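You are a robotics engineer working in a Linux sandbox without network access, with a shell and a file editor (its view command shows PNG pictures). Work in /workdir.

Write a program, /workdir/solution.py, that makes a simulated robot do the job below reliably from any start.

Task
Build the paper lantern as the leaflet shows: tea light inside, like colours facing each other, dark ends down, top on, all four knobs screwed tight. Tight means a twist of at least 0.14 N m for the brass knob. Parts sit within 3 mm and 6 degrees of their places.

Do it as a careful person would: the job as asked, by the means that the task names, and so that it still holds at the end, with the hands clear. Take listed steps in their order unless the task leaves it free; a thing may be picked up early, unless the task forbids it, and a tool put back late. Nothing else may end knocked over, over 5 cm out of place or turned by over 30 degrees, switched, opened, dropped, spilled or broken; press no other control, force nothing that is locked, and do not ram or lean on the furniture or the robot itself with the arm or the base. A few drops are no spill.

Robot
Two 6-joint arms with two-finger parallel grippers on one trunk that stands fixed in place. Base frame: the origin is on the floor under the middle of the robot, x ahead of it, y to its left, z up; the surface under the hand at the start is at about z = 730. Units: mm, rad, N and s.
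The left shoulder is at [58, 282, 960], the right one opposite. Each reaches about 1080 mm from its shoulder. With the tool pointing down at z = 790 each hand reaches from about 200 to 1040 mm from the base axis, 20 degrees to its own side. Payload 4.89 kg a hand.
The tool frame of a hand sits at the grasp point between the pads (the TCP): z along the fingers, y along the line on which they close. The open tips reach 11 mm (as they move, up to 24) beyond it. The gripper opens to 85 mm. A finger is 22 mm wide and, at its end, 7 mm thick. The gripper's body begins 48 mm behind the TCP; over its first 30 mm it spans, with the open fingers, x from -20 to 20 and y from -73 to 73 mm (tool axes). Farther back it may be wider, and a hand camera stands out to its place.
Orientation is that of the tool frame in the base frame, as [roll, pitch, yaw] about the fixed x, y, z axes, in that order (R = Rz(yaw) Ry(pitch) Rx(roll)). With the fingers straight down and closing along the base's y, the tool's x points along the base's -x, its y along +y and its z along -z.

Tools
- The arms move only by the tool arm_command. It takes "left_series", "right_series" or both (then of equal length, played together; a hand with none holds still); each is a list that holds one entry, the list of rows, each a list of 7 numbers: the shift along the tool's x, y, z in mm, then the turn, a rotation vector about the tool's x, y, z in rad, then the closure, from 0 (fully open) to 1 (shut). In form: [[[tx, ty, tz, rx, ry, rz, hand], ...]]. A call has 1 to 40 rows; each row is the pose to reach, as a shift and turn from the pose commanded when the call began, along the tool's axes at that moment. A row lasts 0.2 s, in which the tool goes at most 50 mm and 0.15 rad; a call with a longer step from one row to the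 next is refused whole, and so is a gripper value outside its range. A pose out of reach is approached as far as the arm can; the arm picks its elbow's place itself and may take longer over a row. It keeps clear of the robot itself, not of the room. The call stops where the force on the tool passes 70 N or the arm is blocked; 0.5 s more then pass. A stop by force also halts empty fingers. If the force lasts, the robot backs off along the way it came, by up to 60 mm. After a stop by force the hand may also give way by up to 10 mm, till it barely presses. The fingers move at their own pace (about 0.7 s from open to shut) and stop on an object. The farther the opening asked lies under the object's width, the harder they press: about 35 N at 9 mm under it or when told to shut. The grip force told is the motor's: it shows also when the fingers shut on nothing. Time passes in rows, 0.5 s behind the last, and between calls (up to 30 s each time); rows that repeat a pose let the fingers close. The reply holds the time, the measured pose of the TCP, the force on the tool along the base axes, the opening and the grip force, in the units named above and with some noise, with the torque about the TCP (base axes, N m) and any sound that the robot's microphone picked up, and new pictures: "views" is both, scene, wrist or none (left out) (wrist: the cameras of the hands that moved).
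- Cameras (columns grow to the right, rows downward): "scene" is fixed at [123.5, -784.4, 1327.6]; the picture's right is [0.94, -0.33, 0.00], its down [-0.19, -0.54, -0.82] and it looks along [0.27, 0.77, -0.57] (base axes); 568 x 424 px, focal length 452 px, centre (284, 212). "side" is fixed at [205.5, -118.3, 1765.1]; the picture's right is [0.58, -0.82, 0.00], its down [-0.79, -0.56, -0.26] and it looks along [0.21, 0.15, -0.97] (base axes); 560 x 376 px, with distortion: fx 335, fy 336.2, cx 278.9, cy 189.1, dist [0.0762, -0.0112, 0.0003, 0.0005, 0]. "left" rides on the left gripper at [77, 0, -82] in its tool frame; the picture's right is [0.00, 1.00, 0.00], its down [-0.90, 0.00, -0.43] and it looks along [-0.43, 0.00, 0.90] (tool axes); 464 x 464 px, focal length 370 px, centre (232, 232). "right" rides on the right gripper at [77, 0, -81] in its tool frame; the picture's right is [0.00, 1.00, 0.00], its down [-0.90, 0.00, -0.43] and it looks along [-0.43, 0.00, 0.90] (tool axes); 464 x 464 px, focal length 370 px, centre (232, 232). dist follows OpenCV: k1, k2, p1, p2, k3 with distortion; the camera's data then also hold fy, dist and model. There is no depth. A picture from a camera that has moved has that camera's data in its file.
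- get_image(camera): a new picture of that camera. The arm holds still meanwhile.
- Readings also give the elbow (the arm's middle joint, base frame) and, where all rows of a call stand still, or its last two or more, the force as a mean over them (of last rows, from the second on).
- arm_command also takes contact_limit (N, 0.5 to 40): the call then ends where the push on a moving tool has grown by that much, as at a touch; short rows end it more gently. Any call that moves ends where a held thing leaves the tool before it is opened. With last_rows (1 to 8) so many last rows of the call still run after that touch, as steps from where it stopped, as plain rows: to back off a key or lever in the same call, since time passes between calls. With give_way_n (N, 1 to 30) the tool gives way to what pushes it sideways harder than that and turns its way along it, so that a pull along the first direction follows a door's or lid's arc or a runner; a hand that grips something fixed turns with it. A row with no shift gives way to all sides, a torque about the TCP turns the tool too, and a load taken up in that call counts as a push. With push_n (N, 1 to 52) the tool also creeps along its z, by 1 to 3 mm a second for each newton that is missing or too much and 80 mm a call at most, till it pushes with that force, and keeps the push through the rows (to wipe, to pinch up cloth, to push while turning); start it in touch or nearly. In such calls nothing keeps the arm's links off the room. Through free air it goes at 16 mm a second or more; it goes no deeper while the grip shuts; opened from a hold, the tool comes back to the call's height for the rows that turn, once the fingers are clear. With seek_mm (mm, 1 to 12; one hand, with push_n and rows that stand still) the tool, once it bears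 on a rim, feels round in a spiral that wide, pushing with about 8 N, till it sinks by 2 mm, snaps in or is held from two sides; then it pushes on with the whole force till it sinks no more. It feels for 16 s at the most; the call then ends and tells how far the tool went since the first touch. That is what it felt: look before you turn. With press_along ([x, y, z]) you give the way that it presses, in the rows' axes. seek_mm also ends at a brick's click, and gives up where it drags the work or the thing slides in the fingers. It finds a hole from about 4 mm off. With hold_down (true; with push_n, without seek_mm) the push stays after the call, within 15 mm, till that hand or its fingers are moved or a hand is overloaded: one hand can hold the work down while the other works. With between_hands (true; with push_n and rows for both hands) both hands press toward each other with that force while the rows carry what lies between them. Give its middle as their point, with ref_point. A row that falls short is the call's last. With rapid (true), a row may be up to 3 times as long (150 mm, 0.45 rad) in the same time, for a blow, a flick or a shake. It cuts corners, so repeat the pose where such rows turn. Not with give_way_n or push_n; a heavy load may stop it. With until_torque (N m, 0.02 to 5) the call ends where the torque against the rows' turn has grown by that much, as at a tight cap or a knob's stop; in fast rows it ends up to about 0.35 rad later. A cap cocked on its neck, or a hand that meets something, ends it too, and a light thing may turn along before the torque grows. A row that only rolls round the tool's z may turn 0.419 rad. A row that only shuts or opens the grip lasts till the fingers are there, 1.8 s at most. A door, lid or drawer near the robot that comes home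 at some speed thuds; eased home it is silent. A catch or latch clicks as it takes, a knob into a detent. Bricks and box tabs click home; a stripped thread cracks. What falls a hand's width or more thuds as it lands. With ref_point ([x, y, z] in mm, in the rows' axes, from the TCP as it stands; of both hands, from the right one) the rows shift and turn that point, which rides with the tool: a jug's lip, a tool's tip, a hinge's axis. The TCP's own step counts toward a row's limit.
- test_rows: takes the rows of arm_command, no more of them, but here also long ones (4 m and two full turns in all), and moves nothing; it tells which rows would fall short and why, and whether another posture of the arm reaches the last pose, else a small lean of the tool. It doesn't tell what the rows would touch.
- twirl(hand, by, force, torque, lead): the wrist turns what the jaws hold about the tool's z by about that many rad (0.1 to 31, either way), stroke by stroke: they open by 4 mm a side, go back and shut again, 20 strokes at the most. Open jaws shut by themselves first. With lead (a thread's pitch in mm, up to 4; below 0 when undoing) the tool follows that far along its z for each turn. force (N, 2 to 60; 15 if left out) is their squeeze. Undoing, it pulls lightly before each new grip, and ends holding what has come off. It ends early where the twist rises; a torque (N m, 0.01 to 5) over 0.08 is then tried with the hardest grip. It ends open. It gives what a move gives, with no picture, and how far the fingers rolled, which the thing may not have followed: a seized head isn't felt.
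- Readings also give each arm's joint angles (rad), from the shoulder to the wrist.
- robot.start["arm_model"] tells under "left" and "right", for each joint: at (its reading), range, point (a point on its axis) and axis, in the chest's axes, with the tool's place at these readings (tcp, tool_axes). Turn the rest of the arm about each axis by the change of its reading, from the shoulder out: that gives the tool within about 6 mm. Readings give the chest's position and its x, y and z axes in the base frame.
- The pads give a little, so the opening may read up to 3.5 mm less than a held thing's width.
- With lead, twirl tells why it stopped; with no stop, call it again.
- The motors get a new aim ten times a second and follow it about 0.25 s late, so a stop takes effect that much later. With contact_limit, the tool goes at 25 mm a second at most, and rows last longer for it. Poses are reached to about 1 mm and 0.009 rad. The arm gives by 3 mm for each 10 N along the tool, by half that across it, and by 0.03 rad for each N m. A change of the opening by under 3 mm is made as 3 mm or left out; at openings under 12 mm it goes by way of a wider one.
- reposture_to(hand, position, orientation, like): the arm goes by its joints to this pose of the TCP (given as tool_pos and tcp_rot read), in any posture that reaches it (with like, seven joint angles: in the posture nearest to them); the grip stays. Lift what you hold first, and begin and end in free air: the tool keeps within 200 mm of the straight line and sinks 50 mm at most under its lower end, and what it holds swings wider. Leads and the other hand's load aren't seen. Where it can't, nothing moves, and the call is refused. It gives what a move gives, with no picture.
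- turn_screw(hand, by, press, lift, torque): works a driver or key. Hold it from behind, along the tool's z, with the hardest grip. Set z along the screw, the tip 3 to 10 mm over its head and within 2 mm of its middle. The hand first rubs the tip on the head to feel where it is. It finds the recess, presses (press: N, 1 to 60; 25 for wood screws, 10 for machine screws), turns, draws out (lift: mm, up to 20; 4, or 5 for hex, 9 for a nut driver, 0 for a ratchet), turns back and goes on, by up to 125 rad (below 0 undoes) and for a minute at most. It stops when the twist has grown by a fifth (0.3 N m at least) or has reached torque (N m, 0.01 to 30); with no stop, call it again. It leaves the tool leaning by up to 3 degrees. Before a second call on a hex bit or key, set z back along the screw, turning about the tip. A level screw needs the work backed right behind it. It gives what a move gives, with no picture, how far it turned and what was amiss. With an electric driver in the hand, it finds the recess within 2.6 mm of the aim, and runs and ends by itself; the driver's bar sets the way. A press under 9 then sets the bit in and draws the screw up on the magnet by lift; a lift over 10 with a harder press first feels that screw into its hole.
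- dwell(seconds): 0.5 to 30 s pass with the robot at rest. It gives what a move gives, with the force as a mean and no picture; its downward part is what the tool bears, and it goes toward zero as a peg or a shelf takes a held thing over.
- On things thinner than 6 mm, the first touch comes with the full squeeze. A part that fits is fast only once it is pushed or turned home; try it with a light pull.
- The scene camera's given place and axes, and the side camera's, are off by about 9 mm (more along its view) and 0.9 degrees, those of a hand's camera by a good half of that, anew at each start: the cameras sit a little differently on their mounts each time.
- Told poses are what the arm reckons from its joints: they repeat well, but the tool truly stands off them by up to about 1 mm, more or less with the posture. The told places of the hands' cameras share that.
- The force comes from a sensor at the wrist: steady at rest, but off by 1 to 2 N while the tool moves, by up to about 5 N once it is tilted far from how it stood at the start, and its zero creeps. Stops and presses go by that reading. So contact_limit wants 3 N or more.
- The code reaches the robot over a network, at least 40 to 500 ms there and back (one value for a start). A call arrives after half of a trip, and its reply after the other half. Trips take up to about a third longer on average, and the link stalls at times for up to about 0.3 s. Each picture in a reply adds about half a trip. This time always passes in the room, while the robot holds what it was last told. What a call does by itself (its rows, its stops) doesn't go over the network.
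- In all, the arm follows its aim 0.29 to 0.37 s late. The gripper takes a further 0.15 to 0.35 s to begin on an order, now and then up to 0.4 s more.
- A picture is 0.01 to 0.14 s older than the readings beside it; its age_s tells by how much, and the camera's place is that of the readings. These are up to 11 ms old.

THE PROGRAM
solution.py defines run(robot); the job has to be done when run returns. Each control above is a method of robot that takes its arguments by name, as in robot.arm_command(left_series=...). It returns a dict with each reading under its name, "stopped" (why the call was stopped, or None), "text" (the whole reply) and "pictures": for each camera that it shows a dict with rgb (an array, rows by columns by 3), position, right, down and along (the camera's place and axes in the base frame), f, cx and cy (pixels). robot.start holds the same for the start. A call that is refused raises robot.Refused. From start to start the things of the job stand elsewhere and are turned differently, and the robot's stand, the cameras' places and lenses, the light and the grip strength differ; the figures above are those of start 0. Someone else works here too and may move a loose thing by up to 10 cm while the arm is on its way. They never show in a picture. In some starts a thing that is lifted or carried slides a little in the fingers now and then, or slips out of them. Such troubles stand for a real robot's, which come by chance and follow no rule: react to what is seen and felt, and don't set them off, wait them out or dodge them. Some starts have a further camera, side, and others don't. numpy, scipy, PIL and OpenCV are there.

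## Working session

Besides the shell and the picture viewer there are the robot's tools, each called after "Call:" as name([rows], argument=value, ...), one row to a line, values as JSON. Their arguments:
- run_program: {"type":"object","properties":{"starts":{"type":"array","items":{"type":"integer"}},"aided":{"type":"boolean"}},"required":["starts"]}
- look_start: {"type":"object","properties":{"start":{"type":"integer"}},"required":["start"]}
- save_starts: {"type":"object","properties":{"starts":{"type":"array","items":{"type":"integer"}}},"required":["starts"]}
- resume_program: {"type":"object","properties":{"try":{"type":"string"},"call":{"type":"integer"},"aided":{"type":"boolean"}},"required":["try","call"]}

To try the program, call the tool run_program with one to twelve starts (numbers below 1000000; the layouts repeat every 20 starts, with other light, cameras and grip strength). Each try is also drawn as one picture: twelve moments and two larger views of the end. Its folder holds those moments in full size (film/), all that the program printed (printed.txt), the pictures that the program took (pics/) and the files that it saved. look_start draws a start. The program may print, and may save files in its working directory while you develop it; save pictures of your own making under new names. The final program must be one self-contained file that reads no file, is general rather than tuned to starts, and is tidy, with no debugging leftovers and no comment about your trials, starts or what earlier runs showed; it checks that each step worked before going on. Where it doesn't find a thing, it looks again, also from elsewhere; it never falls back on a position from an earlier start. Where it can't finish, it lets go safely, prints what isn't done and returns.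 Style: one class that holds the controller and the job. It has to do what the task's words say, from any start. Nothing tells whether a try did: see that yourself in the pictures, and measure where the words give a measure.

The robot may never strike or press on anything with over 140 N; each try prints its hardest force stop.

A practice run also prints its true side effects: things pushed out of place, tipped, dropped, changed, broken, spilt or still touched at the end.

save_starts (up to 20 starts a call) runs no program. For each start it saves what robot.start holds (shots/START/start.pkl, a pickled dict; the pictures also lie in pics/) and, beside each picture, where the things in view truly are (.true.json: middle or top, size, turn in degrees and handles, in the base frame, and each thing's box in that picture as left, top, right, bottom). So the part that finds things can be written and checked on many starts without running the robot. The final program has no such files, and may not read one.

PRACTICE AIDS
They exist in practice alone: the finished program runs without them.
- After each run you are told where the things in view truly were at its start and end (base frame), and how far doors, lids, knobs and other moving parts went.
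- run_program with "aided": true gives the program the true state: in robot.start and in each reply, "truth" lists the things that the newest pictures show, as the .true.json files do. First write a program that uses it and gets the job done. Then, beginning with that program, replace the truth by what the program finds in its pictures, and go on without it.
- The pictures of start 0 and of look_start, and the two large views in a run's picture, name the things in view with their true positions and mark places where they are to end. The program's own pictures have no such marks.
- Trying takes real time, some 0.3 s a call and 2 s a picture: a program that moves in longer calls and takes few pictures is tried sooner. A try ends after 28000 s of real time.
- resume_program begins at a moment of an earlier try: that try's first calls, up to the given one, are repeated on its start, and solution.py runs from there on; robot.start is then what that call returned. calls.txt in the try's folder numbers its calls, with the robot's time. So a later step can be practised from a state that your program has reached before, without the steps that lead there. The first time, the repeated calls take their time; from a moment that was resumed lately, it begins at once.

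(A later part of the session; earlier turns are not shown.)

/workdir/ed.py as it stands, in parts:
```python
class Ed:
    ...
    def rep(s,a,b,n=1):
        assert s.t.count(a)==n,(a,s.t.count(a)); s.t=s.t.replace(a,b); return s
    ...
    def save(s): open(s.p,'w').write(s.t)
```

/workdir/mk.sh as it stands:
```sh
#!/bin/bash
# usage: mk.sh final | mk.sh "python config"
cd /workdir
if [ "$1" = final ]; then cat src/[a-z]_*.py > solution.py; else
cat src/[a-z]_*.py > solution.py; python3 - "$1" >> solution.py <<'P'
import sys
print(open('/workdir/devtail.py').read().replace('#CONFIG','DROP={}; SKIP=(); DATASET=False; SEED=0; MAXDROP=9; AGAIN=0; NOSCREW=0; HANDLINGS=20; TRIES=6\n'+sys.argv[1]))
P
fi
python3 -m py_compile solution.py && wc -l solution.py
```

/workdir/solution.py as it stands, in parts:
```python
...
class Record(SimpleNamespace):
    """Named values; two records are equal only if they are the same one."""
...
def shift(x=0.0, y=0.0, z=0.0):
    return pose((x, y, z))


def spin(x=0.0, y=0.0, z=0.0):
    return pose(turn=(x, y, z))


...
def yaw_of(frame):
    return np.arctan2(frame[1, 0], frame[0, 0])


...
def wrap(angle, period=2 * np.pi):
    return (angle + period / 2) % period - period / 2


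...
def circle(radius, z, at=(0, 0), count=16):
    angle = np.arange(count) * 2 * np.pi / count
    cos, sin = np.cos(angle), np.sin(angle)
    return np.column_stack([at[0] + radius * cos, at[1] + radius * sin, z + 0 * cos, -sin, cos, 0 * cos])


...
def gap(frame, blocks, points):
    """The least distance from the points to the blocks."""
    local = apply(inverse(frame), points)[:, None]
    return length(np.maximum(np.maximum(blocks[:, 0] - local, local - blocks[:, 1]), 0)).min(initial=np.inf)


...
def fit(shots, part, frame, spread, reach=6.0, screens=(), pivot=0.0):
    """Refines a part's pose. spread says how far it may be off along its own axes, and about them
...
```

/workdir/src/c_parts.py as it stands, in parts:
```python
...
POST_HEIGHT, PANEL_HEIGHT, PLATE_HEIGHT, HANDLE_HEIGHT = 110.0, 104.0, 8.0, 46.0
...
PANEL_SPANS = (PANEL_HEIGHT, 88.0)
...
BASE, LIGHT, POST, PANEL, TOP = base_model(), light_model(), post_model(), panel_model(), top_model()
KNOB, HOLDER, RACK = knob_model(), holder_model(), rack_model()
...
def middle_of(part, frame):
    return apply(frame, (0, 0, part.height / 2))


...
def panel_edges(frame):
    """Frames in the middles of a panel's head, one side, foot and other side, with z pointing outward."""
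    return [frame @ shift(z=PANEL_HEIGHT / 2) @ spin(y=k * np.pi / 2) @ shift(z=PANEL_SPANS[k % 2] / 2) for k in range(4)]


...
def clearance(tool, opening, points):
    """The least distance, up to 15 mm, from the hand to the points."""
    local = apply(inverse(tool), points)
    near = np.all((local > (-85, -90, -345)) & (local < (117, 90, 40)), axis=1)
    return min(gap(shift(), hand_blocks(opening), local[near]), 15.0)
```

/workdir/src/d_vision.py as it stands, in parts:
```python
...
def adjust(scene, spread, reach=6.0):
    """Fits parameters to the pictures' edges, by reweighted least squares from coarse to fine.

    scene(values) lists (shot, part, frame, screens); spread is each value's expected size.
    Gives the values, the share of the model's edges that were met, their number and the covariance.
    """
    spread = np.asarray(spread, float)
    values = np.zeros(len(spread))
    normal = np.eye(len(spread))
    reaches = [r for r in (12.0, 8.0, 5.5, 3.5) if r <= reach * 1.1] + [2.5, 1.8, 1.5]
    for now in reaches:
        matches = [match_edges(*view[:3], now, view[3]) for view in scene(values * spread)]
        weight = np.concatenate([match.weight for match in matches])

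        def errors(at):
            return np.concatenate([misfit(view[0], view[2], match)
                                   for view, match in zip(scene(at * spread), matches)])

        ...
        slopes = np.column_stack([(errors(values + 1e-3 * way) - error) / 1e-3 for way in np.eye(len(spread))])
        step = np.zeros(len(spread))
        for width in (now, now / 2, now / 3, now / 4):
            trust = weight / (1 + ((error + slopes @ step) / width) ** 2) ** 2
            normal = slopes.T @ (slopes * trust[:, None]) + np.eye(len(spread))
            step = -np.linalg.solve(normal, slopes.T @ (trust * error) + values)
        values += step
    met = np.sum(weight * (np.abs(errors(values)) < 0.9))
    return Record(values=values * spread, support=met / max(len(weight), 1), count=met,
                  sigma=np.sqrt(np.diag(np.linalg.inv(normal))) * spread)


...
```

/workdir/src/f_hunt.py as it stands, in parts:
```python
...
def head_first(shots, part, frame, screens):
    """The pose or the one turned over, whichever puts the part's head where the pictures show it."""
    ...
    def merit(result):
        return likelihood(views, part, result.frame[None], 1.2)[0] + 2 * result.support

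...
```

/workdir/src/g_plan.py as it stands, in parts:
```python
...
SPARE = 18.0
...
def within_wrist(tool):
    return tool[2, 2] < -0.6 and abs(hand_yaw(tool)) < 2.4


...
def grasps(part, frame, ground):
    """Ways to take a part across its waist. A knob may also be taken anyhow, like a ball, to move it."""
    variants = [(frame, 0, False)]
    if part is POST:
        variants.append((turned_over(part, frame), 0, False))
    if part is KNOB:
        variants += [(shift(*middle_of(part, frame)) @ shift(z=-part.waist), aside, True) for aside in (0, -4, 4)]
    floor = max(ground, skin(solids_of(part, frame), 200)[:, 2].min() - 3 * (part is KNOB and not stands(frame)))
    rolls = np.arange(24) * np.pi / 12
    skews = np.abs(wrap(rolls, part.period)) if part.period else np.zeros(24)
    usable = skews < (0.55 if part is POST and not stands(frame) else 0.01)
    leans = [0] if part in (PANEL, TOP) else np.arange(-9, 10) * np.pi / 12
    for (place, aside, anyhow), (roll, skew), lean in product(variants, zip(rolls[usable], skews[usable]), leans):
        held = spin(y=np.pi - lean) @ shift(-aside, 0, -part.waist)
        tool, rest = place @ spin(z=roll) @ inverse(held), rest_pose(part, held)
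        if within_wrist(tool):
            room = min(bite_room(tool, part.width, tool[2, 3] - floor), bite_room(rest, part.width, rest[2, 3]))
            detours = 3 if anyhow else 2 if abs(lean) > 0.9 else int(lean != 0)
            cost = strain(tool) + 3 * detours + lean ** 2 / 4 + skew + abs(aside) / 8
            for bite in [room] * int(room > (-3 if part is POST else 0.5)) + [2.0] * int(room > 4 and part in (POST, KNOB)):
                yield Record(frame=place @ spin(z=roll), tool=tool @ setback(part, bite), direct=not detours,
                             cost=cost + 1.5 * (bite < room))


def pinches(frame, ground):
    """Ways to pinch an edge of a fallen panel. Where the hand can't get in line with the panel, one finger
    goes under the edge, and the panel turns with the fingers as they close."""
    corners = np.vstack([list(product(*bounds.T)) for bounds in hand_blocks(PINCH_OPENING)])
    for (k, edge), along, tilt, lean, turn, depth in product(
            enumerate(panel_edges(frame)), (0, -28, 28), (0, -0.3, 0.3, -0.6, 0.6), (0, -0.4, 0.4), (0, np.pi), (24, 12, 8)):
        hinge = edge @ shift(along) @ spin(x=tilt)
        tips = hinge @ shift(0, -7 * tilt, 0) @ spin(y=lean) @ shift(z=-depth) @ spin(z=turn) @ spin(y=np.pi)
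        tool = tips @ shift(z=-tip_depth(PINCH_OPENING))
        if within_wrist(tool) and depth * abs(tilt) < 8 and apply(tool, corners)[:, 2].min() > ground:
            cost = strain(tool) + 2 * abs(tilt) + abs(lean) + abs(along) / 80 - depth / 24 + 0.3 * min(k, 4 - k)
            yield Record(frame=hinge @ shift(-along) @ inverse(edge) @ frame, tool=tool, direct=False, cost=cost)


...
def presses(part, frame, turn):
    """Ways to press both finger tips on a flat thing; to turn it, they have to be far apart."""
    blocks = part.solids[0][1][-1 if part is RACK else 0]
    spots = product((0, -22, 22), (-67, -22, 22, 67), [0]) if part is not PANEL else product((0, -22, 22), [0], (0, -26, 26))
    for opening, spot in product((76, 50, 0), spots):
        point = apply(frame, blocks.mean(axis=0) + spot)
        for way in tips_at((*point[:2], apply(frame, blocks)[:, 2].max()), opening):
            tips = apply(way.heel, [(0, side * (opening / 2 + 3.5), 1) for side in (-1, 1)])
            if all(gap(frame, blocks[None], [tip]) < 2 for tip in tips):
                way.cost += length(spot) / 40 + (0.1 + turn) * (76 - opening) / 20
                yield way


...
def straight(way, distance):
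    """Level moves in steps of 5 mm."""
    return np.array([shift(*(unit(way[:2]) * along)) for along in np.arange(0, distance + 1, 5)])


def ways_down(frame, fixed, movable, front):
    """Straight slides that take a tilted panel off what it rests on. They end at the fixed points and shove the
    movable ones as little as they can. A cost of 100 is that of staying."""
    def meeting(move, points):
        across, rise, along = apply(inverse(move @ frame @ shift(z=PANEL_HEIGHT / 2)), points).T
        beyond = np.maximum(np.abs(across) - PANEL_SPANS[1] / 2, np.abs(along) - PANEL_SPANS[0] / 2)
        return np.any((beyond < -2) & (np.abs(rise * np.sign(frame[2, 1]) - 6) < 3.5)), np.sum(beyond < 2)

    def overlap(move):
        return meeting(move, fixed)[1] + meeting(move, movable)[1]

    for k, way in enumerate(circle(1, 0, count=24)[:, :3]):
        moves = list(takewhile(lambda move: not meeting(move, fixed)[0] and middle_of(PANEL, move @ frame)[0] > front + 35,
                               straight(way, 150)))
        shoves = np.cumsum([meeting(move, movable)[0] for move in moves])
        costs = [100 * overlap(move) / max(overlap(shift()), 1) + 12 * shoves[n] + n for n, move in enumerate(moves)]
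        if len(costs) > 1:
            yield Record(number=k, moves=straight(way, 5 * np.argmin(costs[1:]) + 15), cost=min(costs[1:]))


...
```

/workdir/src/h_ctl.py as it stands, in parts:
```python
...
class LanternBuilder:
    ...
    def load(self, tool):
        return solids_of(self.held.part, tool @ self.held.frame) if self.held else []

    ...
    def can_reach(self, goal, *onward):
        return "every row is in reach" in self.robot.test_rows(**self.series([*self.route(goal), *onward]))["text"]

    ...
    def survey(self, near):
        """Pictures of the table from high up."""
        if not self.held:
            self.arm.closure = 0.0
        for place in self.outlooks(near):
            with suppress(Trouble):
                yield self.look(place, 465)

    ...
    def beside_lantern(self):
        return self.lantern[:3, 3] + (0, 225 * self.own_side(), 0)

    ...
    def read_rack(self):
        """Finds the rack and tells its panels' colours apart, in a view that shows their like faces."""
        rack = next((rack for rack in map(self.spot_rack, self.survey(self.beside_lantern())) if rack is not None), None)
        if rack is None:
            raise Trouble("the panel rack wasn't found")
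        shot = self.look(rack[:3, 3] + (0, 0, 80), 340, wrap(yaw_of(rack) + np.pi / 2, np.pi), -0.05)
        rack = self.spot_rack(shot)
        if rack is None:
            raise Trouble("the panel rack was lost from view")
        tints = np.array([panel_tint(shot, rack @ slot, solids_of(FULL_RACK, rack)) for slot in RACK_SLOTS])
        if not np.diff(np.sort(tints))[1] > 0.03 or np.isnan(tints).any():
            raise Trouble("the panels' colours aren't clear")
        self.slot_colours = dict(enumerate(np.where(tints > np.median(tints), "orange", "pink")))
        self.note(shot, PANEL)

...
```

```bash
cd /workdir && sed -n 441,887p src/h_ctl.py
```

```text
        if grasp:
            self.arm.closure = 1 - (part.width + SPARE) / FULL_OPENING
            self.travel(grasp.tool @ shift(z=-self.HOVER))
            shot = self.shoot()
            seen = examine([*shots, shot], part, thing.frame, screens)
            if seen.support < 0.4 or support(shot, part, seen.frame, screens) < 0.3:
                self.things.remove(thing)
                raise Trouble(f"the {part.name} is no longer where it was")
            change, thing.frame = seen.frame @ inverse(thing.frame), seen.frame
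            grasp.tool, grasp.frame = change @ grasp.tool, change @ grasp.frame
        return grasp

    def close_on(self, part, frame, direct):
        """Closes the fingers on a part, which they centre and square up. Direct: it can be mounted as it is held."""
        self.grip(0)
        if not -min(3.5, part.width / 2) < self.opening() - part.width < 3.5:
            raise Trouble(f"the fingers didn't close on the {part.name}")
        frame = inverse(self.tool()) @ frame
        x, _, z = apply(frame, (0, 0, part.waist))
        slant = np.arctan2(frame[0, 2], frame[2, 2])
        self.held = Record(part=part, frame=shift(x, 0, z) @ spin(y=slant) @ shift(z=-part.waist), direct=direct)

    def take_hold(self, part, grasp):
        """Comes in along the fingers and closes them."""
        self.drive(grasp.tool @ shift(z=-self.HOVER + 5), step=15)
        self.feel(grasp.tool @ shift(z=2), 5, step=4)
        if length((self.tool() - grasp.tool)[:3, 3]) > 5:
            raise Trouble(f"the fingers met something on the way to the {part.name}")
        self.drive(self.arm.aim @ shift(z=-2))
        self.close_on(part, grasp.frame, grasp.direct)

    def draw_out(self):
        goal = self.arm.aim @ shift(z=-36)
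        if not any(self.feel(goal, limit, step=5) for limit in (8, 15)):
            self.release()
            raise Trouble("the part is stuck")

    def release(self):
        """Opens the fingers and withdraws them."""
        if self.held:
            self.let_go()
        self.grip(self.opening() + 12)
        self.drive(self.arm.aim @ shift(z=-self.HOVER), step=10, rest=2)

    def free_places(self):
        """Places on the table, the best first: with room around them, and near the hand."""
        grid = level_grid(self.lantern[:3, 3], 330, 30, self.arm.table).reshape(-1, 3)
        taken = length(grid[:, None, :2] - skin(self.scenery(), 12)[:, :2]).min(axis=1)
        room = np.min([taken, grid[:, 0] - self.front, self.back - grid[:, 0]], axis=0)
        return grid[np.argsort(0.1 * length(grid - self.arm.aim[:3, 3]) - np.minimum(room, 90))]

    def set_down(self, *later):
        """Lowers the held part onto a free place, where the hand also has room for later poses. Gives the place."""
        part, rest = self.held.part, rest_pose(self.held.part, self.held.frame)
        for spot in self.free_places()[:20]:
            points = self.obstacles(spot)
            places = [upright(*spot, yaw) for yaw in np.arange(12) * np.pi / 6]
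            for place in sorted(places, key=lambda place: strain(place @ rest)):
                tools = [place @ tool for tool in (shift(z=self.SLIDE) @ rest, rest, *later)]
                if (gap(tools[1] @ self.held.frame, part.solids[0][1], points) > 10
                        and all(within_wrist(tool) and clearance(tool, part.width + SPARE, points) > 10 for tool in tools)
                        and self.can_reach(*tools)):
                    self.travel(tools[0])
                    self.feel(shift(z=-12) @ tools[1], 3)
                    return place
        raise Trouble(f"there is no room to put the {part.name} down")

    def shift_grip(self):
        """Stands the held panel on an edge and moves the parted fingers along it, toward the middle of its head."""
        rest = rest_pose(PANEL, self.held.frame)
        panel, grip = rest @ self.held.frame, next_grip(rest, self.held.frame)
        place = self.set_down(grip)
        self.let_go()
        self.grip(13)
        self.drive(place @ grip, step=4, rest=2)
        self.close_on(PANEL, place @ panel, stands(panel))
        if self.held.direct:
            shot = self.shoot()
            self.held.frame = self.held.frame @ shift(panel_offsets(shot, shot.tool @ self.held.frame)[0])
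        self.draw_out()

    def begin_stroke(self, thing, ways, moves):
        """Sets the finger tips down in one of the ways, from which the hand has room and reach for many of the
        moves. Gives the tool's poses for these; none if there is no such way."""
        points = self.obstacles(middle_of(thing.part, thing.frame), thing) - (0, 0, 3)

        def roomy():
            for way in sorted(ways, key=lambda way: way.cost):
                way.path = list(takewhile(lambda tool: within_wrist(tool) and clearance(tool, way.opening, points) > 2,
                                          moves @ way.tool))
                if len(way.path) >= min(len(moves), 5):
                    yield way

        for way in sorted(islice(roomy(), 80), key=lambda way: way.cost - 4 * len(way.path) / len(moves))[:10]:
            if self.can_reach(shift(z=self.SLIDE) @ way.tool, *way.path):
                self.arm.closure = 1 - way.opening / FULL_OPENING
                self.travel(shift(z=self.SLIDE) @ way.tool)
                self.feel(shift(z=-2.5) @ way.tool, 3, step=1.5)
                if thing.fallen:
                    self.lost = moves[len(way.path) - 1] @ thing.frame
                return list(moves[:len(way.path)] @ self.arm.aim)
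        return []

    def slide(self, thing, moves):
        """Presses on a flat thing and drags it by these moves, as far as there is room. Tells whether it could."""
        tools = self.begin_stroke(thing, presses(thing.part, thing.frame, abs(yaw_of(moves[-1]))), moves)
        if tools:
            self.drive(*tools[:1] * 3, *tools, step=5, rest=1, push_n=13, press_along=list(-tools[0][2, :3]))
            self.arm.aim = self.tool()
            self.drive(shift(z=self.SLIDE) @ self.arm.aim, step=6)
        return bool(tools)

    def shove(self, thing, moves):
        """Pushes a part straight on by these moves, as far as there is room. Tells whether it could."""
        tools = self.begin_stroke(thing, shoves(thing.part, thing.frame, moves[-1][:3, 3], self.arm.table), moves)
        if tools:
            self.feel(shift(z=0.4) @ tools[-1], 5, step=3)
            back = shift(*(-4 * unit(moves[-1][:3, 3]))) @ self.arm.aim
            self.drive(back, shift(z=self.SLIDE) @ back, step=6)
        return bool(tools)

    def lay_flat(self, thing):
        """Pushes a tilted panel off what it rests on. Where it is wedged in, the rack is drawn back a little.
        Tells whether it could."""
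        middle, fixed = middle_of(PANEL, thing.frame), self.lantern_solids()
        ways = list(ways_down(thing.frame, skin(fixed, 4), skin(self.scenery(thing)[len(fixed):], 4), self.front))
        for way in ways:
            way.name = (*np.round(middle[:2] / 25), way.number // 2)
        for rack in self.known(RACK):
            away = (rack.frame - self.lantern)[:3, 3]
            if length(middle - rack.frame[:3, 3]) < 170 and length(rack.frame[:3, 3] - self.homes[RACK][:3, 3]) < 30:
                ways.append(Record(name=rack, moves=straight(away, 45), cost=60))
        for way in sorted(ways, key=lambda way: way.cost + 40 * self.uses[way.name]):
            if self.slide(way.name, way.moves) if way.name in self.things else self.shove(thing, way.moves):
                self.uses[way.name] += 1
                return True
        return False

    def plan_tipping(self, site, run_up, points):
        """The tool poses that tip up a panel at a site and the panel's move, if the hand has room and reach."""
        for side, turn in product((-1, 1), (0, np.pi)):
            tools, move = tipping(site.span, side)
            on_top, behind = shift(run_up - 32, 0, PANEL.width) @ tools[0], shift(run_up) @ tools[0]
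            tools = site.foot @ np.array([on_top, behind, *tools]) @ spin(z=turn)
            if (all(within_wrist(tool) and clearance(tool, TIPPING_OPENING, points) > 4 for tool in tools[1::2])
                    and self.can_reach(shift(z=12) @ tools[0], *tools[1::2])):
                return tools, site.foot @ move @ shift(-WALL_GAP) @ inverse(site.foot) @ site.moves[-1]
        return None

    def raise_panel(self, thing):
        """Tips up a flat panel against a wall and takes it, or slides it toward one. Tells whether it could."""
        walls = [*self.known(RACK), *self.known(HOLDER), loose(BASE, self.lantern)]
        way_to = slide_ways(thing.frame, self.scenery(thing), self.front, self.back)
        sites = [site for site in wall_sites(thing.frame, walls, way_to) if self.uses[site.wall] < 3]
        for site in sorted(sites, key=lambda site: site.cost + 100 * self.uses[site.wall]):
            corners = apply(inverse(site.foot), skin(solids_of(PANEL, thing.frame), 200))
            run_up, askew = corners[:, 0].max() - site.span + 12, abs(yaw_of(site.moves[-1]))
            there = 5 < run_up < 55 and abs(corners[:, 1].mean()) < 10 and askew < 0.4
            plan = self.plan_tipping(site, run_up if there else 20, self.obstacles(site.foot[:3, 3], thing))
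            if plan and there:
                self.uses[site.wall] += 1 if askew < 0.15 else 0.4
                self.tip_up(thing, *plan, askew < 0.15)
                return True
            if plan and self.slide(thing, site.moves[:28]):
                return True
        return False

    def tip_up(self, thing, tools, move, square):
        """Feels how high a flat panel lies and pushes it to the wall, over the table's edge if need be. If it lay
        square to the wall, the hand goes on through the poses and takes the raised edge."""
        self.arm.closure = 1 - TIPPING_OPENING / FULL_OPENING
        self.travel(shift(z=12) @ tools[0])
        self.feel(shift(z=-4) @ tools[0], 3)
        on_top, behind, at_wall, *tools = shift(z=self.tool()[2, 3] - tools[0][2, 3]) @ tools
        self.drive(shift(z=5) @ on_top, shift(z=7) @ behind, step=6)
        self.feel(behind, 3)
        while not self.feel(at_wall, 12, step=3) and length((self.tool() - at_wall)[:2, 3]) > 9:
            if self.tool()[2, 3] > on_top[2, 3]:
                raise Trouble("the way to the wall is blocked")
            at_wall = shift(z=0.8) @ at_wall
            self.drive(shift(z=0.8) @ self.arm.aim)
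        if square:
            self.things.remove(thing)
            self.drive(*tools, step=7, rest=2)
            self.close_on(PANEL, move @ thing.frame, False)
            self.draw_out()
        else:
            self.drive(shift(z=3) @ behind, step=6)

    def take(self, step):
        """Takes a step's part in any way, or slides it to where it can be taken."""
        thing, shots = self.locate(step)
        grasp, middle = self.close_in(thing, shots), middle_of(thing.part, thing.frame)
        self.lost, thing.fallen = thing.frame, True
        if grasp:
            self.things.remove(thing)
            self.tried_grasps.append(grasp.tool)
            self.take_hold(thing.part, grasp)
            self.draw_out()
            return
        if thing.part is PANEL:
            flat = middle[2] < self.arm.table + 3.6
            moved = not stands(thing.frame) and (self.raise_panel(thing) if flat else self.lay_flat(thing))
        else:
            ways = ways_out(thing.part, thing.frame, self.obstacles(middle, thing))
            moved = any(self.shove(thing, moves) for moves in ways[:8] if apply(moves[-1], middle)[0] > self.front + 30)
        if not moved:
            raise OutOfReach(f"there is no way to take the {thing.part.name}")

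    def fetch(self, step):
        """Gets a step's part into the hand along its axis, by way of the table where need be."""
        while not (self.held and self.held.direct):
            step.handlings += 1
            if step.handlings > self.HANDLINGS:
                raise Trouble(f"the {step.part.name} couldn't be stood up")
            if not self.held:
                self.take(step)
            elif step.part is PANEL:
                self.shift_grip()
            else:
                self.set_down()
                self.release()

    # --------------------------------------------------------------------------------- mounting

    def tool_for(self, frame):
        return frame @ inverse(self.held.frame)

    def height_over(self, seat):
        return (self.tool() @ self.held.frame)[2, 3] - seat[2, 3]

    def seat_of(self, step):
        """A step's seat, turned among its like turns so that the camera is near the robot's side."""
        seat = self.lantern @ step.seat
        return seat @ spin(z=wrap(yaw_of(seat) + 0.3, step.part.period or np.pi / 2) - 0.3 - yaw_of(seat))

    def line_up(self, step):
        """Brings the part over its seat and measures both. Gives the picture."""
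        for _ in range(3):
            seat = self.seat_of(step)
            outward = -np.sign(apply(inverse(seat), self.lantern[:3, 3])[1])
            self.travel(self.tool_for(seat @ shift(*np.multiply(step.part.peek, (1, outward, 1)))))
            shot = self.shoot()
            self.sight_load(shot)
            if self.sight_lantern(shot):
                return shot
            self.find_lantern()
        raise Trouble("the seat isn't in view")

    def lower(self, frame, depth, limit):
        """Lowers the part to depth below a pose or to a touch, which comes early if it has slid in the
        fingers. Gives its height over the pose."""
        above = self.tool_for(shift(z=self.SLIDE) @ frame)
        self.drive(above, step=15, rest=1)
        error = above @ inverse(self.tool())
        if length((apply(error, frame[:3, 3]) - frame[:3, 3])[:2]) > 0.7:
            self.drive(shift(z=3) @ error @ self.arm.aim, error @ self.arm.aim, step=1.5, rest=1, contact_limit=3)
        self.feel(shift(z=-self.SLIDE - depth) @ self.arm.aim, limit)
        return self.height_over(frame)

    def enter_rods(self, step, radius):
        """Lowers a part onto the tips of its rods, feeling around within radius. Gives the seat if it went on."""
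        for x, y in [(0, 0), *circle(radius, 0, count=6)[:6 * (radius > 0), :2]]:
            seat = self.seat_of(step) @ shift(x, y)
            if self.lower(at_height(seat, self.arm.table + ROD_HEIGHT), 8, 5) < -3:
                return seat
            self.drive(shift(z=8) @ self.arm.aim, step=3)
        return None

    def groove_mouth(self, step, shot):
        """The middle between the heads of the two grooves that take a panel, each post as it really stands."""
        seat, grooves = self.seat_of(step), []
        for x in (50, -50):
            post = seat @ shift(x, 0, SOCKET_FLOOR - BASE_HEIGHT)
            screens = [solid for solid in self.lantern_solids() if length((solid[0] - post)[:3, 3]) > 5]
            post = fit([shot], POST, post, [0.7, 0.7, 0.5, 0.003, 0.003, 0.05], 3.5, screens + self.load(shot.tool)).frame
            grooves.append(apply(post, (-np.sign(x) * 7.4, 0, POST_HEIGHT)))
        across = grooves[0] - grooves[1]
        return upright(*np.mean(grooves, axis=0)[:2], self.arm.table + WALL_HEIGHT, np.arctan2(across[1], across[0]))

    def enter_grooves(self, step, shot):
        """Lowers a panel into its grooves, one corner first, so that each corner can be felt in by itself."""
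        mouth, best, lowest = self.groove_mouth(step, shot), np.zeros(2), np.inf

        def panel(offsets, z):
            return mouth @ upright(0, offsets.mean(), z, (offsets[0] - offsets[1]) / 88)

        for nudge in [np.zeros(2), *(size * corner for size in (0.6, -0.6, 1.2, -1.2) for corner in np.eye(2))]:
            height = self.lower(panel(best + nudge, 0) @ spin(y=0.045), 6, 3)
            if height < -4.5:
                offsets = apply(inverse(mouth) @ self.tool() @ self.held.frame, [(44, 0, 0), (-44, 0, 0)])[:, 1]
                self.feel(self.tool_for(panel(offsets, -10)), 5)
                return panel(offsets, BASE_HEIGHT - WALL_HEIGHT)
            if height < lowest - 2:
                best, lowest = best + nudge, height
            self.drive(shift(z=11) @ self.arm.aim, step=3)
        return None

    def slide_home(self, seat):
        """Slides the held part down until it bears on something, and lets go."""
        for limit in (5, 7):
            if self.height_over(seat) > self.SLIDE + 2:
                self.feel(self.tool_for(shift(z=self.SLIDE) @ seat), limit, step=4)
        for limit in (4, 7):
            if self.height_over(seat) > 2.5:
                self.feel(at_height(self.arm.aim, self.tool_for(seat)[2, 3] - 5), limit)
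        self.release()

    def screw_tight(self):
        """Turns a knob until the twist rises, and once more to see that it stays. If it has slid in the
        fingers, they take it deeper after the first turn."""
        slid = self.held.frame[2, 3] - KNOB.grip
        self.let_go()
        for turn in (6.5, *[31] * 8):
            self.reply = self.robot.twirl(hand=self.arm.hand, by=turn, lead=THREAD_PITCH, torque=self.TIGHT)
            self.arm.aim = self.tool()
            if "rose to the torque" in (self.reply["stopped"] or "") and abs(self.reply["fingers rolled"]) < 1:
                return self.release()
            if slid > 1.5:
                self.feel(self.arm.aim @ shift(z=slid), 4)
                slid = 0
        raise Trouble("the knob doesn't come tight")

    def enter(self, step):
        """Brings the held part to where it only has to go straight down. Gives its seat."""
        for radius in (0, 1.2, 2.2):
            shot = self.line_up(step)
            if step.part is LIGHT:
                seat = self.seat_of(step)
                self.lower(seat, -8, 4)
            else:
                seat = self.enter_grooves(step, shot) if step.part is PANEL else self.enter_rods(step, radius)
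            if seat is not None:
                return seat
        self.held.direct = False
        raise Trouble(f"the {step.part.name} doesn't go in")

    def sight_seat(self, step):
        """How high the step's part stands over its seat; None if it isn't there."""
        part, seat = step.part, self.seat_of(step)
        head, yaw = apply(seat, (0, 0, part.height)), yaw_of(seat)
        self.arm.closure = 0.0
        height = max(head[2] - self.arm.table, ROD_HEIGHT) + 140
        shots = [self.look(head, height, turn, 0) for turn in (yaw, yaw - np.sign(yaw) * 1.3)]
        self.sight_lantern(shots[0])
        spread, best = [0.6, 0.6, 2, 0, 0, 0.1 * (part.period > 0)], None
        for rise in np.arange(0, min(part.height, 60), 4):
            result = fit(shots, head_of(part), shift(z=rise) @ self.seat_of(step), spread, 3.5, self.lantern_solids())
            if not best or result.support > best.support + 0.05:
                best = result
            if best.support > 0.75:
                break
        return best.frame[2, 3] - seat[2, 3] if best.support > 0.62 else None

    def resume(self, step, height):
        """Takes hold of a part that stands high over its seat."""
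        frame = shift(z=height) @ self.seat_of(step)
        tool = frame @ shift(z=step.part.grip) @ spin(y=np.pi)
        self.arm.closure = 1 - (step.part.width + SPARE) / FULL_OPENING
        self.travel(tool @ shift(z=-self.HOVER))
        self.take_hold(step.part, Record(frame=frame, tool=tool, direct=True))

    # ---------------------------------------------------------------------------------- the job

    def back_off(self):
        """Lifts the hand straight out of the work; an empty hand opens first."""
        height = self.crossing_height(self.arm.aim, self.arm.aim)
        if self.arm.aim[2, 3] < height:
            if not self.held:
                self.grip(min(self.opening() + 12, FULL_OPENING))
            self.drive(at_height(self.arm.aim, height), step=6)

    def persist(self, action, *arguments):
        for remaining in reversed(range(self.TRIES)):
            try:
                return action(*arguments)
            except Trouble as trouble:
                print(f"{trouble}; {'trying again' if remaining else 'giving up'}")
                with suppress(Trouble):
                    self.back_off()
                if not remaining:
                    raise

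    def carry_out(self, step):
        """One try at a step. A part that an earlier try left over its seat is taken up there."""
        self.use(step.hand)
        height = self.sight_seat(step) if step.begun and not self.held else None
        if height is None:
            try:
                self.fetch(step)
            except OutOfReach:
                step.hand = HANDS[1 - HANDS.index(step.hand)]
                raise
            step.begun = True
            seat = self.enter(step)
        elif height > 2.5 or step.part is KNOB:
            self.resume(step, height)
            seat = self.seat_of(step)
        if self.held:
            self.screw_tight() if step.part is KNOB else self.slide_home(seat)
            height = self.sight_seat(step)
        if height is None or height > 2.5:
            raise Trouble(f"the {step.part.name} isn't down on its seat")
        self.lost, self.tried_grasps = None, []
        self.built.append((step.part, step.seat))

    def put_back(self, part):
        """Slides the rack or the holder back if it was shoved aside for a fallen part."""
        self.use("left" if part is RACK else "right")
        self.things = [thing for thing in self.things if thing.part in (RACK, HOLDER)]
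        for thing, _ in product(self.known(part), range(3)):
            self.refresh(self.look_around(thing.frame[:3, 3], 380, 2))
            way, turn = (self.homes[part] - thing.frame)[:3, 3], wrap(yaw_of(self.homes[part]) - yaw_of(thing.frame), np.pi)
            if length(way) < 30 and abs(turn) < 0.3:
                return
            self.slide(thing, np.array([shift(*(thing.frame[:3, 3] + share * way)) @ spin(z=share * turn)
                                        @ shift(*-thing.frame[:3, 3]) for share in np.linspace(0, 1, 12)]))
        print(f"The {part.name} couldn't be put back.")

    def build(self):
        steps = leaflet()
        try:
            self.use("left")
            for action in (self.calibrate, self.read_rack, self.note_bounds):
                self.persist(action)
            self.use("right")
            for action in (self.calibrate, self.take_stock):
                self.persist(action)
            while steps:
                self.persist(self.carry_out, steps[0])
                steps.pop(0)
            print("The lantern is built.")
            for part in self.homes:
                with suppress(Trouble):
                    self.put_back(part)
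        except Trouble:
            print("Not done:", ", ".join(step.part.name for step in steps))
            if self.held:
                with suppress(Trouble):
                    self.set_down()
                    self.release()
        with suppress(Trouble):
            self.park()


def run(robot):
    LanternBuilder(robot).build()
```

```bash
cd /workdir && cat ed.py && cat > fixlong.py <<'E'
from ed import Ed
e=Ed('src/c_parts.py')
e.rep('''    return [frame @ shift(z=PANEL_HEIGHT / 2) @ spin(y=k * np.pi / 2) @ shift(z=PANEL_SPANS[k % 2] / 2) for k in range(4)]
''','''    middle = frame @ shift(z=PANEL_HEIGHT / 2)
    return [middle @ spin(y=k * np.pi / 2) @ shift(z=PANEL_SPANS[k % 2] / 2) for k in range(4)]
''')
e.save()
e=Ed('src/g_plan.py')
e.rep('''            for bite in [room] * int(room > (-3 if part is POST else 0.5)) + [2.0] * int(room > 4 and part in (POST, KNOB)):
''','''            full = [room] if room > (-3 if part is POST else 0.5) else []
            shallow = [2.0] if room > 4 and part in (POST, KNOB) else []
            for bite in full + shallow:
''')
e.rep('''    for (k, edge), along, tilt, lean, turn, depth in product(
            enumerate(panel_edges(frame)), (0, -28, 28), (0, -0.3, 0.3, -0.6, 0.6), (0, -0.4, 0.4), (0, np.pi), (24, 12, 8)):
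''','''    choices = (0, -28, 28), (0, -0.3, 0.3, -0.6, 0.6), (0, -0.4, 0.4), (0, np.pi), (24, 12, 8)
    for (k, edge), along, tilt, lean, turn, depth in product(enumerate(panel_edges(frame)), *choices):
''')
e.rep('''    spots = product((0, -22, 22), (-67, -22, 22, 67), [0]) if part is not PANEL else product((0, -22, 22), [0], (0, -26, 26))
    for opening, spot in product((76, 50, 0), spots):
''','''    others = ([0], (0, -26, 26)) if part is PANEL else ((-67, -22, 22, 67), [0])
    for opening, spot in product((76, 50, 0), product((0, -22, 22), *others)):
''')
e.rep('''    for k, way in enumerate(circle(1, 0, count=24)[:, :3]):
        moves = list(takewhile(lambda move: not meeting(move, fixed)[0] and middle_of(PANEL, move @ frame)[0] > front + 35,
                               straight(way, 150)))
        shoves = np.cumsum([meeting(move, movable)[0] for move in moves])
        costs = [100 * overlap(move) / max(overlap(shift()), 1) + 12 * shoves[n] + n for n, move in enumerate(moves)]
''','''    def possible(move):
        return not meeting(move, fixed)[0] and middle_of(PANEL, move @ frame)[0] > front + 35

    for k, way in enumerate(circle(1, 0, count=24)[:, :3]):
        moves = list(takewhile(possible, straight(way, 150)))
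        knocks = np.cumsum([meeting(move, movable)[0] for move in moves])
        costs = [100 * overlap(move) / max(overlap(shift()), 1) + 12 * knocks[n] + n for n, move in enumerate(moves)]
''')
e.save()
e=Ed('src/h_ctl.py')
e.rep('''        rack = next((rack for rack in map(self.spot_rack, self.survey(self.beside_lantern())) if rack is not None), None)
''','''        sightings = map(self.spot_rack, self.survey(self.beside_lantern()))
        rack = next((rack for rack in sightings if rack is not None), None)
''')
e.rep('''                if (gap(tools[1] @ self.held.frame, part.solids[0][1], points) > 10
                        and all(within_wrist(tool) and clearance(tool, part.width + SPARE, points) > 10 for tool in tools)
                        and self.can_reach(*tools)):
''','''                if (gap(tools[1] @ self.held.frame, part.solids[0][1], points) > 10 and all(map(within_wrist, tools))
                        and all(clearance(tool, part.width + SPARE, points) > 10 for tool in tools)
                        and self.can_reach(*tools)):
''')
e.rep('''            post = fit([shot], POST, post, [0.7, 0.7, 0.5, 0.003, 0.003, 0.05], 3.5, screens + self.load(shot.tool)).frame
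''','''            screens += self.load(shot.tool)
            post = fit([shot], POST, post, [0.7, 0.7, 0.5, 0.003, 0.003, 0.05], 3.5, screens).frame
''')
e.rep('''            way, turn = (self.homes[part] - thing.frame)[:3, 3], wrap(yaw_of(self.homes[part]) - yaw_of(thing.frame), np.pi)
''','''            way = (self.homes[part] - thing.frame)[:3, 3]
            turn = wrap(yaw_of(self.homes[part]) - yaw_of(thing.frame), np.pi)
''')
e.save()
E
python3 fixlong.py && awk 'length>120 {print FILENAME": "FNR": "length}' src/*.py; ./mk.sh final
cat > lint.py <<'E'
import ast,re,builtins,collections
src=open('solution.py').read(); t=ast.parse(src)
defs=[]
for n in t.body:
    if isinstance(n,(ast.FunctionDef,ast.ClassDef)): defs.append(n.name)
    elif isinstance(n,ast.Assign):
        for x in ast.walk(n):
            if isinstance(x,ast.Name) and isinstance(x.ctx,ast.Store): defs.append(x.id)
    elif isinstance(n,(ast.Import,ast.ImportFrom)):
        defs+= [(a.asname or a.name) for a in n.names]
loads=collections.Counter(x.id for x in ast.walk(t) if isinstance(x,ast.Name) and isinstance(x.ctx,ast.Load))
print('unused globals',[d for d in defs if not loads[d]])
attrs=collections.Counter(x.attr for x in ast.walk(t) if isinstance(x,ast.Attribute) and isinstance(x.ctx,ast.Load))
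for n in t.body:
    if isinstance(n,ast.ClassDef):
        print(n.name,'unused methods',[m.name for m in n.body if isinstance(m,ast.FunctionDef) and not attrs[m.name]])
kw=set(k.arg for x in ast.walk(t) if isinstance(x,ast.Call) and getattr(x.func,'id','') in('Record','model') for k in x.keywords if k.arg)
print('unused record fields',[k for k in kw if not attrs[k] and not loads[k]])
st=set(x.attr for x in ast.walk(t) if isinstance(x,ast.Attribute) and isinstance(x.ctx,ast.Store))
print('stored never read',[k for k in st if not attrs[k]])
for f in ast.walk(t):
    if isinstance(f,ast.FunctionDef):
        s={x.id for x in ast.walk(f) if isinstance(x,ast.Name) and isinstance(x.ctx,ast.Store)}|{a.arg for a in f.args.args}
        l={x.id for x in ast.walk(f) if isinstance(x,ast.Name) and isinstance(x.ctx,ast.Load)}
        u=[n for n in s-l if n not in('_','self')]
        if u: print(f.name,'unused locals',u)
        allst=s|{a.arg for g in ast.walk(f) if isinstance(g,(ast.FunctionDef,ast.Lambda)) for a in g.args.args+([g.args.vararg] if g.args.vararg else [])+([g.args.kwarg] if g.args.kwarg else [])}|{g.name for g in ast.walk(f) if isinstance(g,ast.FunctionDef)}
        if f in t.body or any(f in c.body for c in t.body if isinstance(c,ast.ClassDef)):
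            und=[n for n in l-allst if n not in defs and not hasattr(builtins,n) and n!='trouble']
            if und: print(f.name,'UNDEFINED',und)
E
python3 lint.py
```

```text
class Ed:
    def __init__(s,p): s.p='/workdir/'+p; s.t=open(s.p).read()
    def rep(s,a,b,n=1):
        assert s.t.count(a)==n,(a,s.t.count(a)); s.t=s.t.replace(a,b); return s
    def between(s,a,b,new):
        i=s.t.index(a); j=s.t.index(b,i); s.t=s.t[:i]+new+s.t[j:]; return s
    def save(s): open(s.p,'w').write(s.t)
2046 solution.py
unused globals []
Record unused methods []
Trouble unused methods []
OutOfReach unused methods []
LanternBuilder unused methods ['__init__']
unused record fields ['sigma']
stored never read ['merit']
drive UNDEFINED ['step', 'rest']
```

```bash
cd /workdir && grep -n "sigma\|merit" src/*.py devtail.py; cat devtail.py
```

```text
src/d_vision.py:148:                  sigma=np.sqrt(np.diag(np.linalg.inv(normal))) * spread)
src/f_hunt.py:146:    def merit(result):
src/f_hunt.py:151:    fits = sorted(map(refined, frames), key=merit)[-3:]
src/f_hunt.py:152:    best = max([*fits, *(refined(result.frame) for result in fits)], key=merit)
src/f_hunt.py:153:    best.frame, best.merit = head_first(shots, part, best.frame, solids), merit(best)
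devtail.py:83:        L(f'  HUNT s{self.n_shot-1} sup {s.support:.2f} n {s.count:.0f} m {s.merit:.1f}', m.round(), 'axis', s.frame[:3,2], f'ny {abs(s.frame[2,1]):.2f}', self.true_of(step.part.name,m) if self.truth else ''); return r

import pickle as _pk, traceback as _tb, time as _time, zlib as _zl
np.set_printoptions(precision=2, suppress=True, linewidth=200)
_log = open('log.txt', 'w')
def L(*a):
    print(*a, file=_log); _log.flush()
#CONFIG
class Proxy:
    """forces drops at a chosen path length of a carry (practice only)"""
    def __init__(self, robot): self.r=robot; self.left=None; self.rng=np.random.default_rng(_zl.crc32(np.asarray(robot.start['pictures']['left']['rgb']).tobytes())+SEED)
    def __getattr__(self, n): return getattr(self.r, n)
    def arm_command(self, **k):
        key=[x for x in k if x.endswith('_series')][0]; rows=k[key][0]
        if self.left is not None and self.dev.held and self.dev.held.part in self.parts:
            p=np.vstack([np.zeros(3),np.array(rows)[:,:3]]); d=np.cumsum(length(np.diff(p,axis=0)))
            if d[-1]>self.left and self.dev.height_ok():
                i=int(np.searchsorted(d,self.left)); self.left=None; op=1-(self.dev.held.part.width+14)/85
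                rows=[list(r) for r in rows[:i+2]]
                for r in rows[max(i-2,0):]: r[6]=op
                k[key]=[rows]; self.r.arm_command(**k)
                self.r.arm_command(**{key:[[[0,0,0,0,0,0,op]]*2]})
                r=dict(self.r.arm_command(**{key:[[[0,0,0,0,0,0,1]]*3]})); r['stopped']='forced: left the tool'; return r
            self.left-=d[-1]
        return self.r.arm_command(**k)
class Dev(LanternBuilder):
    n_shot = 0; drops={}; truth=None; HANDLINGS=HANDLINGS; TRIES=TRIES
    def __init__(self, robot):
        p=Proxy(robot); p.dev=self; super().__init__(p)
    def height_ok(self): return 'slide_home' not in self.where()
    def where(self):
        n=[f.name for f in _tb.extract_stack()[:-2] if f.name in vars(LanternBuilder) and f.name not in ('build','persist','carry_out','drive','feel','fetch','enter','take','locate')]
        return '/'.join(dict.fromkeys(n))
    def shoot(self):
        hand=self.arm.hand
        r = self.robot.get_image(camera=hand); picture = r["pictures"][hand]
        self.truth = r.get('truth')
        _pk.dump(dict(pic=picture, tool=self.tool(), opening=self.opening(), mount=self.arm.mount, hand=hand, tag=self.where(), truth=self.truth, lost=self.lost,
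                      bounds=(self.front,self.back), slots=self.slot_colours, things=[(t.part.name,t.frame,t.colour) for t in self.things], built=[(p.name,f) for p,f in self.built], step=getattr(self,'step_name',None),
                      lantern=self.lantern, nbuilt=len(self.built), table=self.arm.table, held=self.held and (self.held.part.name, self.held.frame)), open(f's{self.n_shot:03d}.pkl','wb'))
        if 'look_around' not in self.where(): L(f'  shot {self.n_shot} {self.where()} t={self.reply["t"]}', self.tool()[:3,3].round(), f'{hand_yaw(self.tool()):.2f}')
        self.n_shot += 1
        return make_shot(picture, self.tool(), self.opening(), self.arm.mount)
    def drive(self, *g, **k):
        try: return super().drive(*g, **k)
        finally:
            r=self.reply; h=self.arm.hand
            if r['stopped'] or r.get('heard') or 'out of reach' in r['text']:
                L(f'    stop {self.where()} t={r["t"]}', self.tool()[:3,3], 'goal', g[-1][:3,3].round(1), 'F', r[h+'_contact_force'], 'w', self.opening(), 'touch' if 'changed by' in (r['stopped'] or '') else (r['stopped'] or 'REACH?')[:90], r.get('heard') or '')
    def all_truth(self):
        tr={}
        return self.truth if isinstance(self.truth[0],dict) else []
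        for cam in ('scene','side',self.arm.hand):
            try:
                for x in self.robot.get_image(camera=cam).get('truth') or []: tr[(x['name'],tuple(x['centre']))]=x
            except Exception as e: pass
        return list(tr.values())
    def true_of(self, name, at):
        c=[x for x in self.all_truth() if name in x['name'] and 'holder' not in x['name']]
        if not c: return ''
        x=min(c,key=lambda x:length(np.array(x['centre'])-at)); return f"TRUE {x['centre']} t{x['tilt']} y{x['yaw']}"
    def carry_out(self, step):
        L('STEP', step.part.name, step.colour, step.hand, 't', self.reply['t'], 'cpu', round(_time.process_time())); self.step_name=(step.part.name,step.colour)
        p=self.robot; p.left=None; name=step.part.name
        first=not getattr(step,'tried',False); step.tried=True
        if (first or AGAIN) and p.rng.random()<DROP.get(name,0)*(1 if first else AGAIN) and self.drops.get(name,0)<MAXDROP:
            p.parts=[step.part]; p.left=p.rng.uniform(*{'tea light':(40,480),'post':(50,400),'panel':(60,430),'top':(40,380),'knob':(40,600)}[name]); L('  force drop at',round(p.left))
        try: return super().carry_out(step)
        except Trouble as t:
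            ph='/'.join(dict.fromkeys(f.name for f in _tb.extract_tb(t.__traceback__) if f.name not in ('carry_out','drive','feel')))
            L('TROUBLE', t, ph, '(forced)' if 'forced' in (self.reply['stopped'] or '') else '')
            if 'slipped' in str(t):
                self.drops[name]=self.drops.get(name,0)+1
                L('DROP', name, 'at', self.lost[:3,3].round(), 'base', self.lantern[:2,3].round())
            raise
    def hunt(self, step, *place):
        global find_fallen
        _f=find_fallen; out=[]
        def f(*a): out.append(_f(*a)); return out[-1]
        find_fallen=f
        try: r=super().hunt(step,*place)
        finally: find_fallen=_f
        s=out[0]; m=middle_of(step.part,s.frame)
        L(f'  HUNT s{self.n_shot-1} sup {s.support:.2f} n {s.count:.0f} m {s.merit:.1f}', m.round(), 'axis', s.frame[:3,2], f'ny {abs(s.frame[2,1]):.2f}', self.true_of(step.part.name,m) if self.truth else ''); return r
    def refresh(self, shots):
        a=[(t,t.frame) for t in self.things if t.part in (RACK,HOLDER,TOP)]; l=self.lantern; super().refresh(shots)
        mv=[(n,(g-f)[:2,3].round(1),round(float(np.degrees(wrap(yaw_of(g)-yaw_of(f)))),1)) for n,f,g in [('lantern',l,self.lantern)]+[(t.part.name,f,t.frame) for t,f in a] if length((g-f)[:2,3])>2]
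        if mv: L('    moved',*mv)
    def slide(self, thing, moves):
        m=middle_of(thing.part,thing.frame); r=super().slide(thing,moves); L('  SLIDE',thing.part.name[-5:],r,len(moves),m.round(),'->',middle_of(thing.part,self.lost).round(),f'w {self.opening():.0f}','of',apply(moves[-1],m).round(),f'turn {yaw_of(moves[-1]):.2f}', 'cpu', round(_time.process_time())); return r
    def shove(self, thing, moves):
        m=middle_of(thing.part,thing.frame); r=super().shove(thing,moves)
        if r: L('  SLIDE shove',r,len(moves),m.round(),'->',middle_of(thing.part,self.lost).round(),'of',apply(moves[-1],m).round(), 'tool', self.tool()[:3,3].round(), 'cpu', round(_time.process_time()))
        return r
    def tip_up(self, thing, tools, move, sq):
        L('  TIP', dict(self.uses), tools[2][:3,3].round(), f'yaw {hand_yaw(tools[1]):.2f}..{hand_yaw(tools[-1]):.2f}'); super().tip_up(thing,tools,move,sq); L('  TIPPED' if sq else '  PUSHED')
    def shift_grip(self):
        super().shift_grip(); f=self.tool()@self.held.frame; L('  SHIFTED', self.held.direct, self.held.frame[:3,3].round(1), middle_of(PANEL,f).round(1), self.true_of('panel',middle_of(PANEL,f)) if self.truth else '')
    def set_down(self, *later):
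        p=super().set_down(*later); L('  SETDOWN', p[:3,3].round(), f'yaw {hand_yaw(self.tool()):.2f} foot {skin(self.load(self.tool()),200)[:,2].min()-self.arm.table:.1f}'); return p
    def sight_load(self, shot):
        before=self.held.frame
        super().sight_load(shot); d=inverse(before)@self.held.frame
        tr=''
        if self.truth:
            P=self.held.part; hh={'tea light':18,'top':23}.get(P.name,P.height/2); c=apply(shot.tool@before,(0,0,hh))
            t=min(self.truth,key=lambda t:length(np.array(t['centre'])-c))
            tr=('TRUE', ((shot.tool@before)[:3,:3].T@(np.array(t['centre'])-c-(0,0,730-self.arm.table))).round(1), 'tilt', t['tilt'])
        L('    load', self.held.part.name[-5:], d[:3,3].round(1), (1000*turn_of(d)).round(), *tr)
    def sight_lantern(self, shot):
        before=self.lantern; r = super().sight_lantern(shot); d=inverse(before)@self.lantern
        L('    lantern', r, d[:2,3], round(1000*yaw_of(d),1), f'sup {support(shot, assembly(self.built), self.lantern, self.load(shot.tool)):.2f}'); return r
    def take_hold(self, part, g):
        L('    pick', g.frame[:3,3].round(1), 'tool', g.tool[:3,3].round(1), g.tool[:3,2], f'yaw {hand_yaw(g.tool):.2f} room {getattr(g,"room",0):.1f} cost {getattr(g,"cost",0):.1f}', g.direct); super().take_hold(part, g)
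    def release(self):
        if self.held and 'slide_home' in self.where(): L(f'    home foot {(self.tool()@self.held.frame)[2,3]-self.arm.table:.1f}')
        super().release()
    def screw_tight(self):
        if NOSCREW:
            self.let_go(); self.reply=self.robot.twirl(hand=self.arm.hand, by=6.5, lead=THREAD_PITCH, torque=self.TIGHT); self.arm.aim=self.tool(); return self.release()
        z=self.tool()[2,3]; super().screw_tight(); L(f'    screwed from {z:.1f} to {self.tool()[2,3]-45:.1f}', 't', self.reply['t'])
    def sight_seat(self, step):
        global fit
        _fit=fit; out=[]
        def f(*a, **k):
            r=_fit(*a,**k)
            if getattr(a[1],'name','')==step.part.name: out.append(f'{r.frame[2,3]-self.seat_of(step)[2,3]:.1f}:{r.support:.2f}')
            return r
        fit=f
        try: h=super().sight_seat(step); L('    seat', h if h is None else round(h,1), *out[:6]); return 0 if NOSCREW and step.part is KNOB and h is not None else h
        finally: fit=_fit
_examine=examine
def examine(shots, part, frame, screens=()):
    r=_examine(shots, part, frame, screens); L('    examine', (r.frame[:3,3]-frame[:3,3]).round(1), f'sup {r.support:.2f}', [round(float(support(s,part,r.frame,screens)),2) for s in shots]); return r
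_leaflet=leaflet
def leaflet(): return [s for s in _leaflet() if s.part.name not in SKIP]
def run(robot):
    Dev(robot).build()
```

```bash
cd /workdir && sed -n 120,149p src/d_vision.py && cat > fix2.py <<'E'
from ed import Ed
e=Ed('src/d_vision.py')
e.rep('''    return Record(values=values * spread, support=met / max(len(weight), 1), count=met,
                  sigma=np.sqrt(np.diag(np.linalg.inv(normal))) * spread)
''','''    return Record(values=values * spread, support=met / max(len(weight), 1), count=met)
''')
e.rep('''    Gives the values, the share of the model's edges that were met, their number and the covariance.
''','''    Gives the values, the share of the model's edges that were met, and their number.
''')
e.rep('''    normal = np.eye(len(spread))
    reaches''','''    reaches''')
e.save()
e=Ed('src/f_hunt.py')
e.rep('''    best.frame, best.merit = head_first(shots, part, best.frame, solids), merit(best)
''','''    best.frame = head_first(shots, part, best.frame, solids)
''')
e.save()
e=Ed('devtail.py')
e.rep(" m {s.merit:.1f}","")
e.save()
E
python3 fix2.py && ./mk.sh final && python3 lint.py && cp solution.py final_v1.py
```

```text
def adjust(scene, spread, reach=6.0):
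    """Fits parameters to the pictures' edges, by reweighted least squares from coarse to fine.

    scene(values) lists (shot, part, frame, screens); spread is each value's expected size.
    Gives the values, the share of the model's edges that were met, their number and the covariance.
    """
    spread = np.asarray(spread, float)
    values = np.zeros(len(spread))
    normal = np.eye(len(spread))
    reaches = [r for r in (12.0, 8.0, 5.5, 3.5) if r <= reach * 1.1] + [2.5, 1.8, 1.5]
    for now in reaches:
        matches = [match_edges(*view[:3], now, view[3]) for view in scene(values * spread)]
        weight = np.concatenate([match.weight for match in matches])

        def errors(at):
            return np.concatenate([misfit(view[0], view[2], match)
                                   for view, match in zip(scene(at * spread), matches)])

        error = errors(values)
        slopes = np.column_stack([(errors(values + 1e-3 * way) - error) / 1e-3 for way in np.eye(len(spread))])
        step = np.zeros(len(spread))
        for width in (now, now / 2, now / 3, now / 4):
            trust = weight / (1 + ((error + slopes @ step) / width) ** 2) ** 2
            normal = slopes.T @ (slopes * trust[:, None]) + np.eye(len(spread))
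            step = -np.linalg.solve(normal, slopes.T @ (trust * error) + values)
        values += step
    met = np.sum(weight * (np.abs(errors(values)) < 0.9))
    return Record(values=values * spread, support=met / max(len(weight), 1), count=met,
                  sigma=np.sqrt(np.diag(np.linalg.inv(normal))) * spread)

2044 solution.py
unused globals []
Record unused methods []
Trouble unused methods []
OutOfReach unused methods []
LanternBuilder unused methods ['__init__']
unused record fields []
stored never read []
drive UNDEFINED ['step', 'rest']
```

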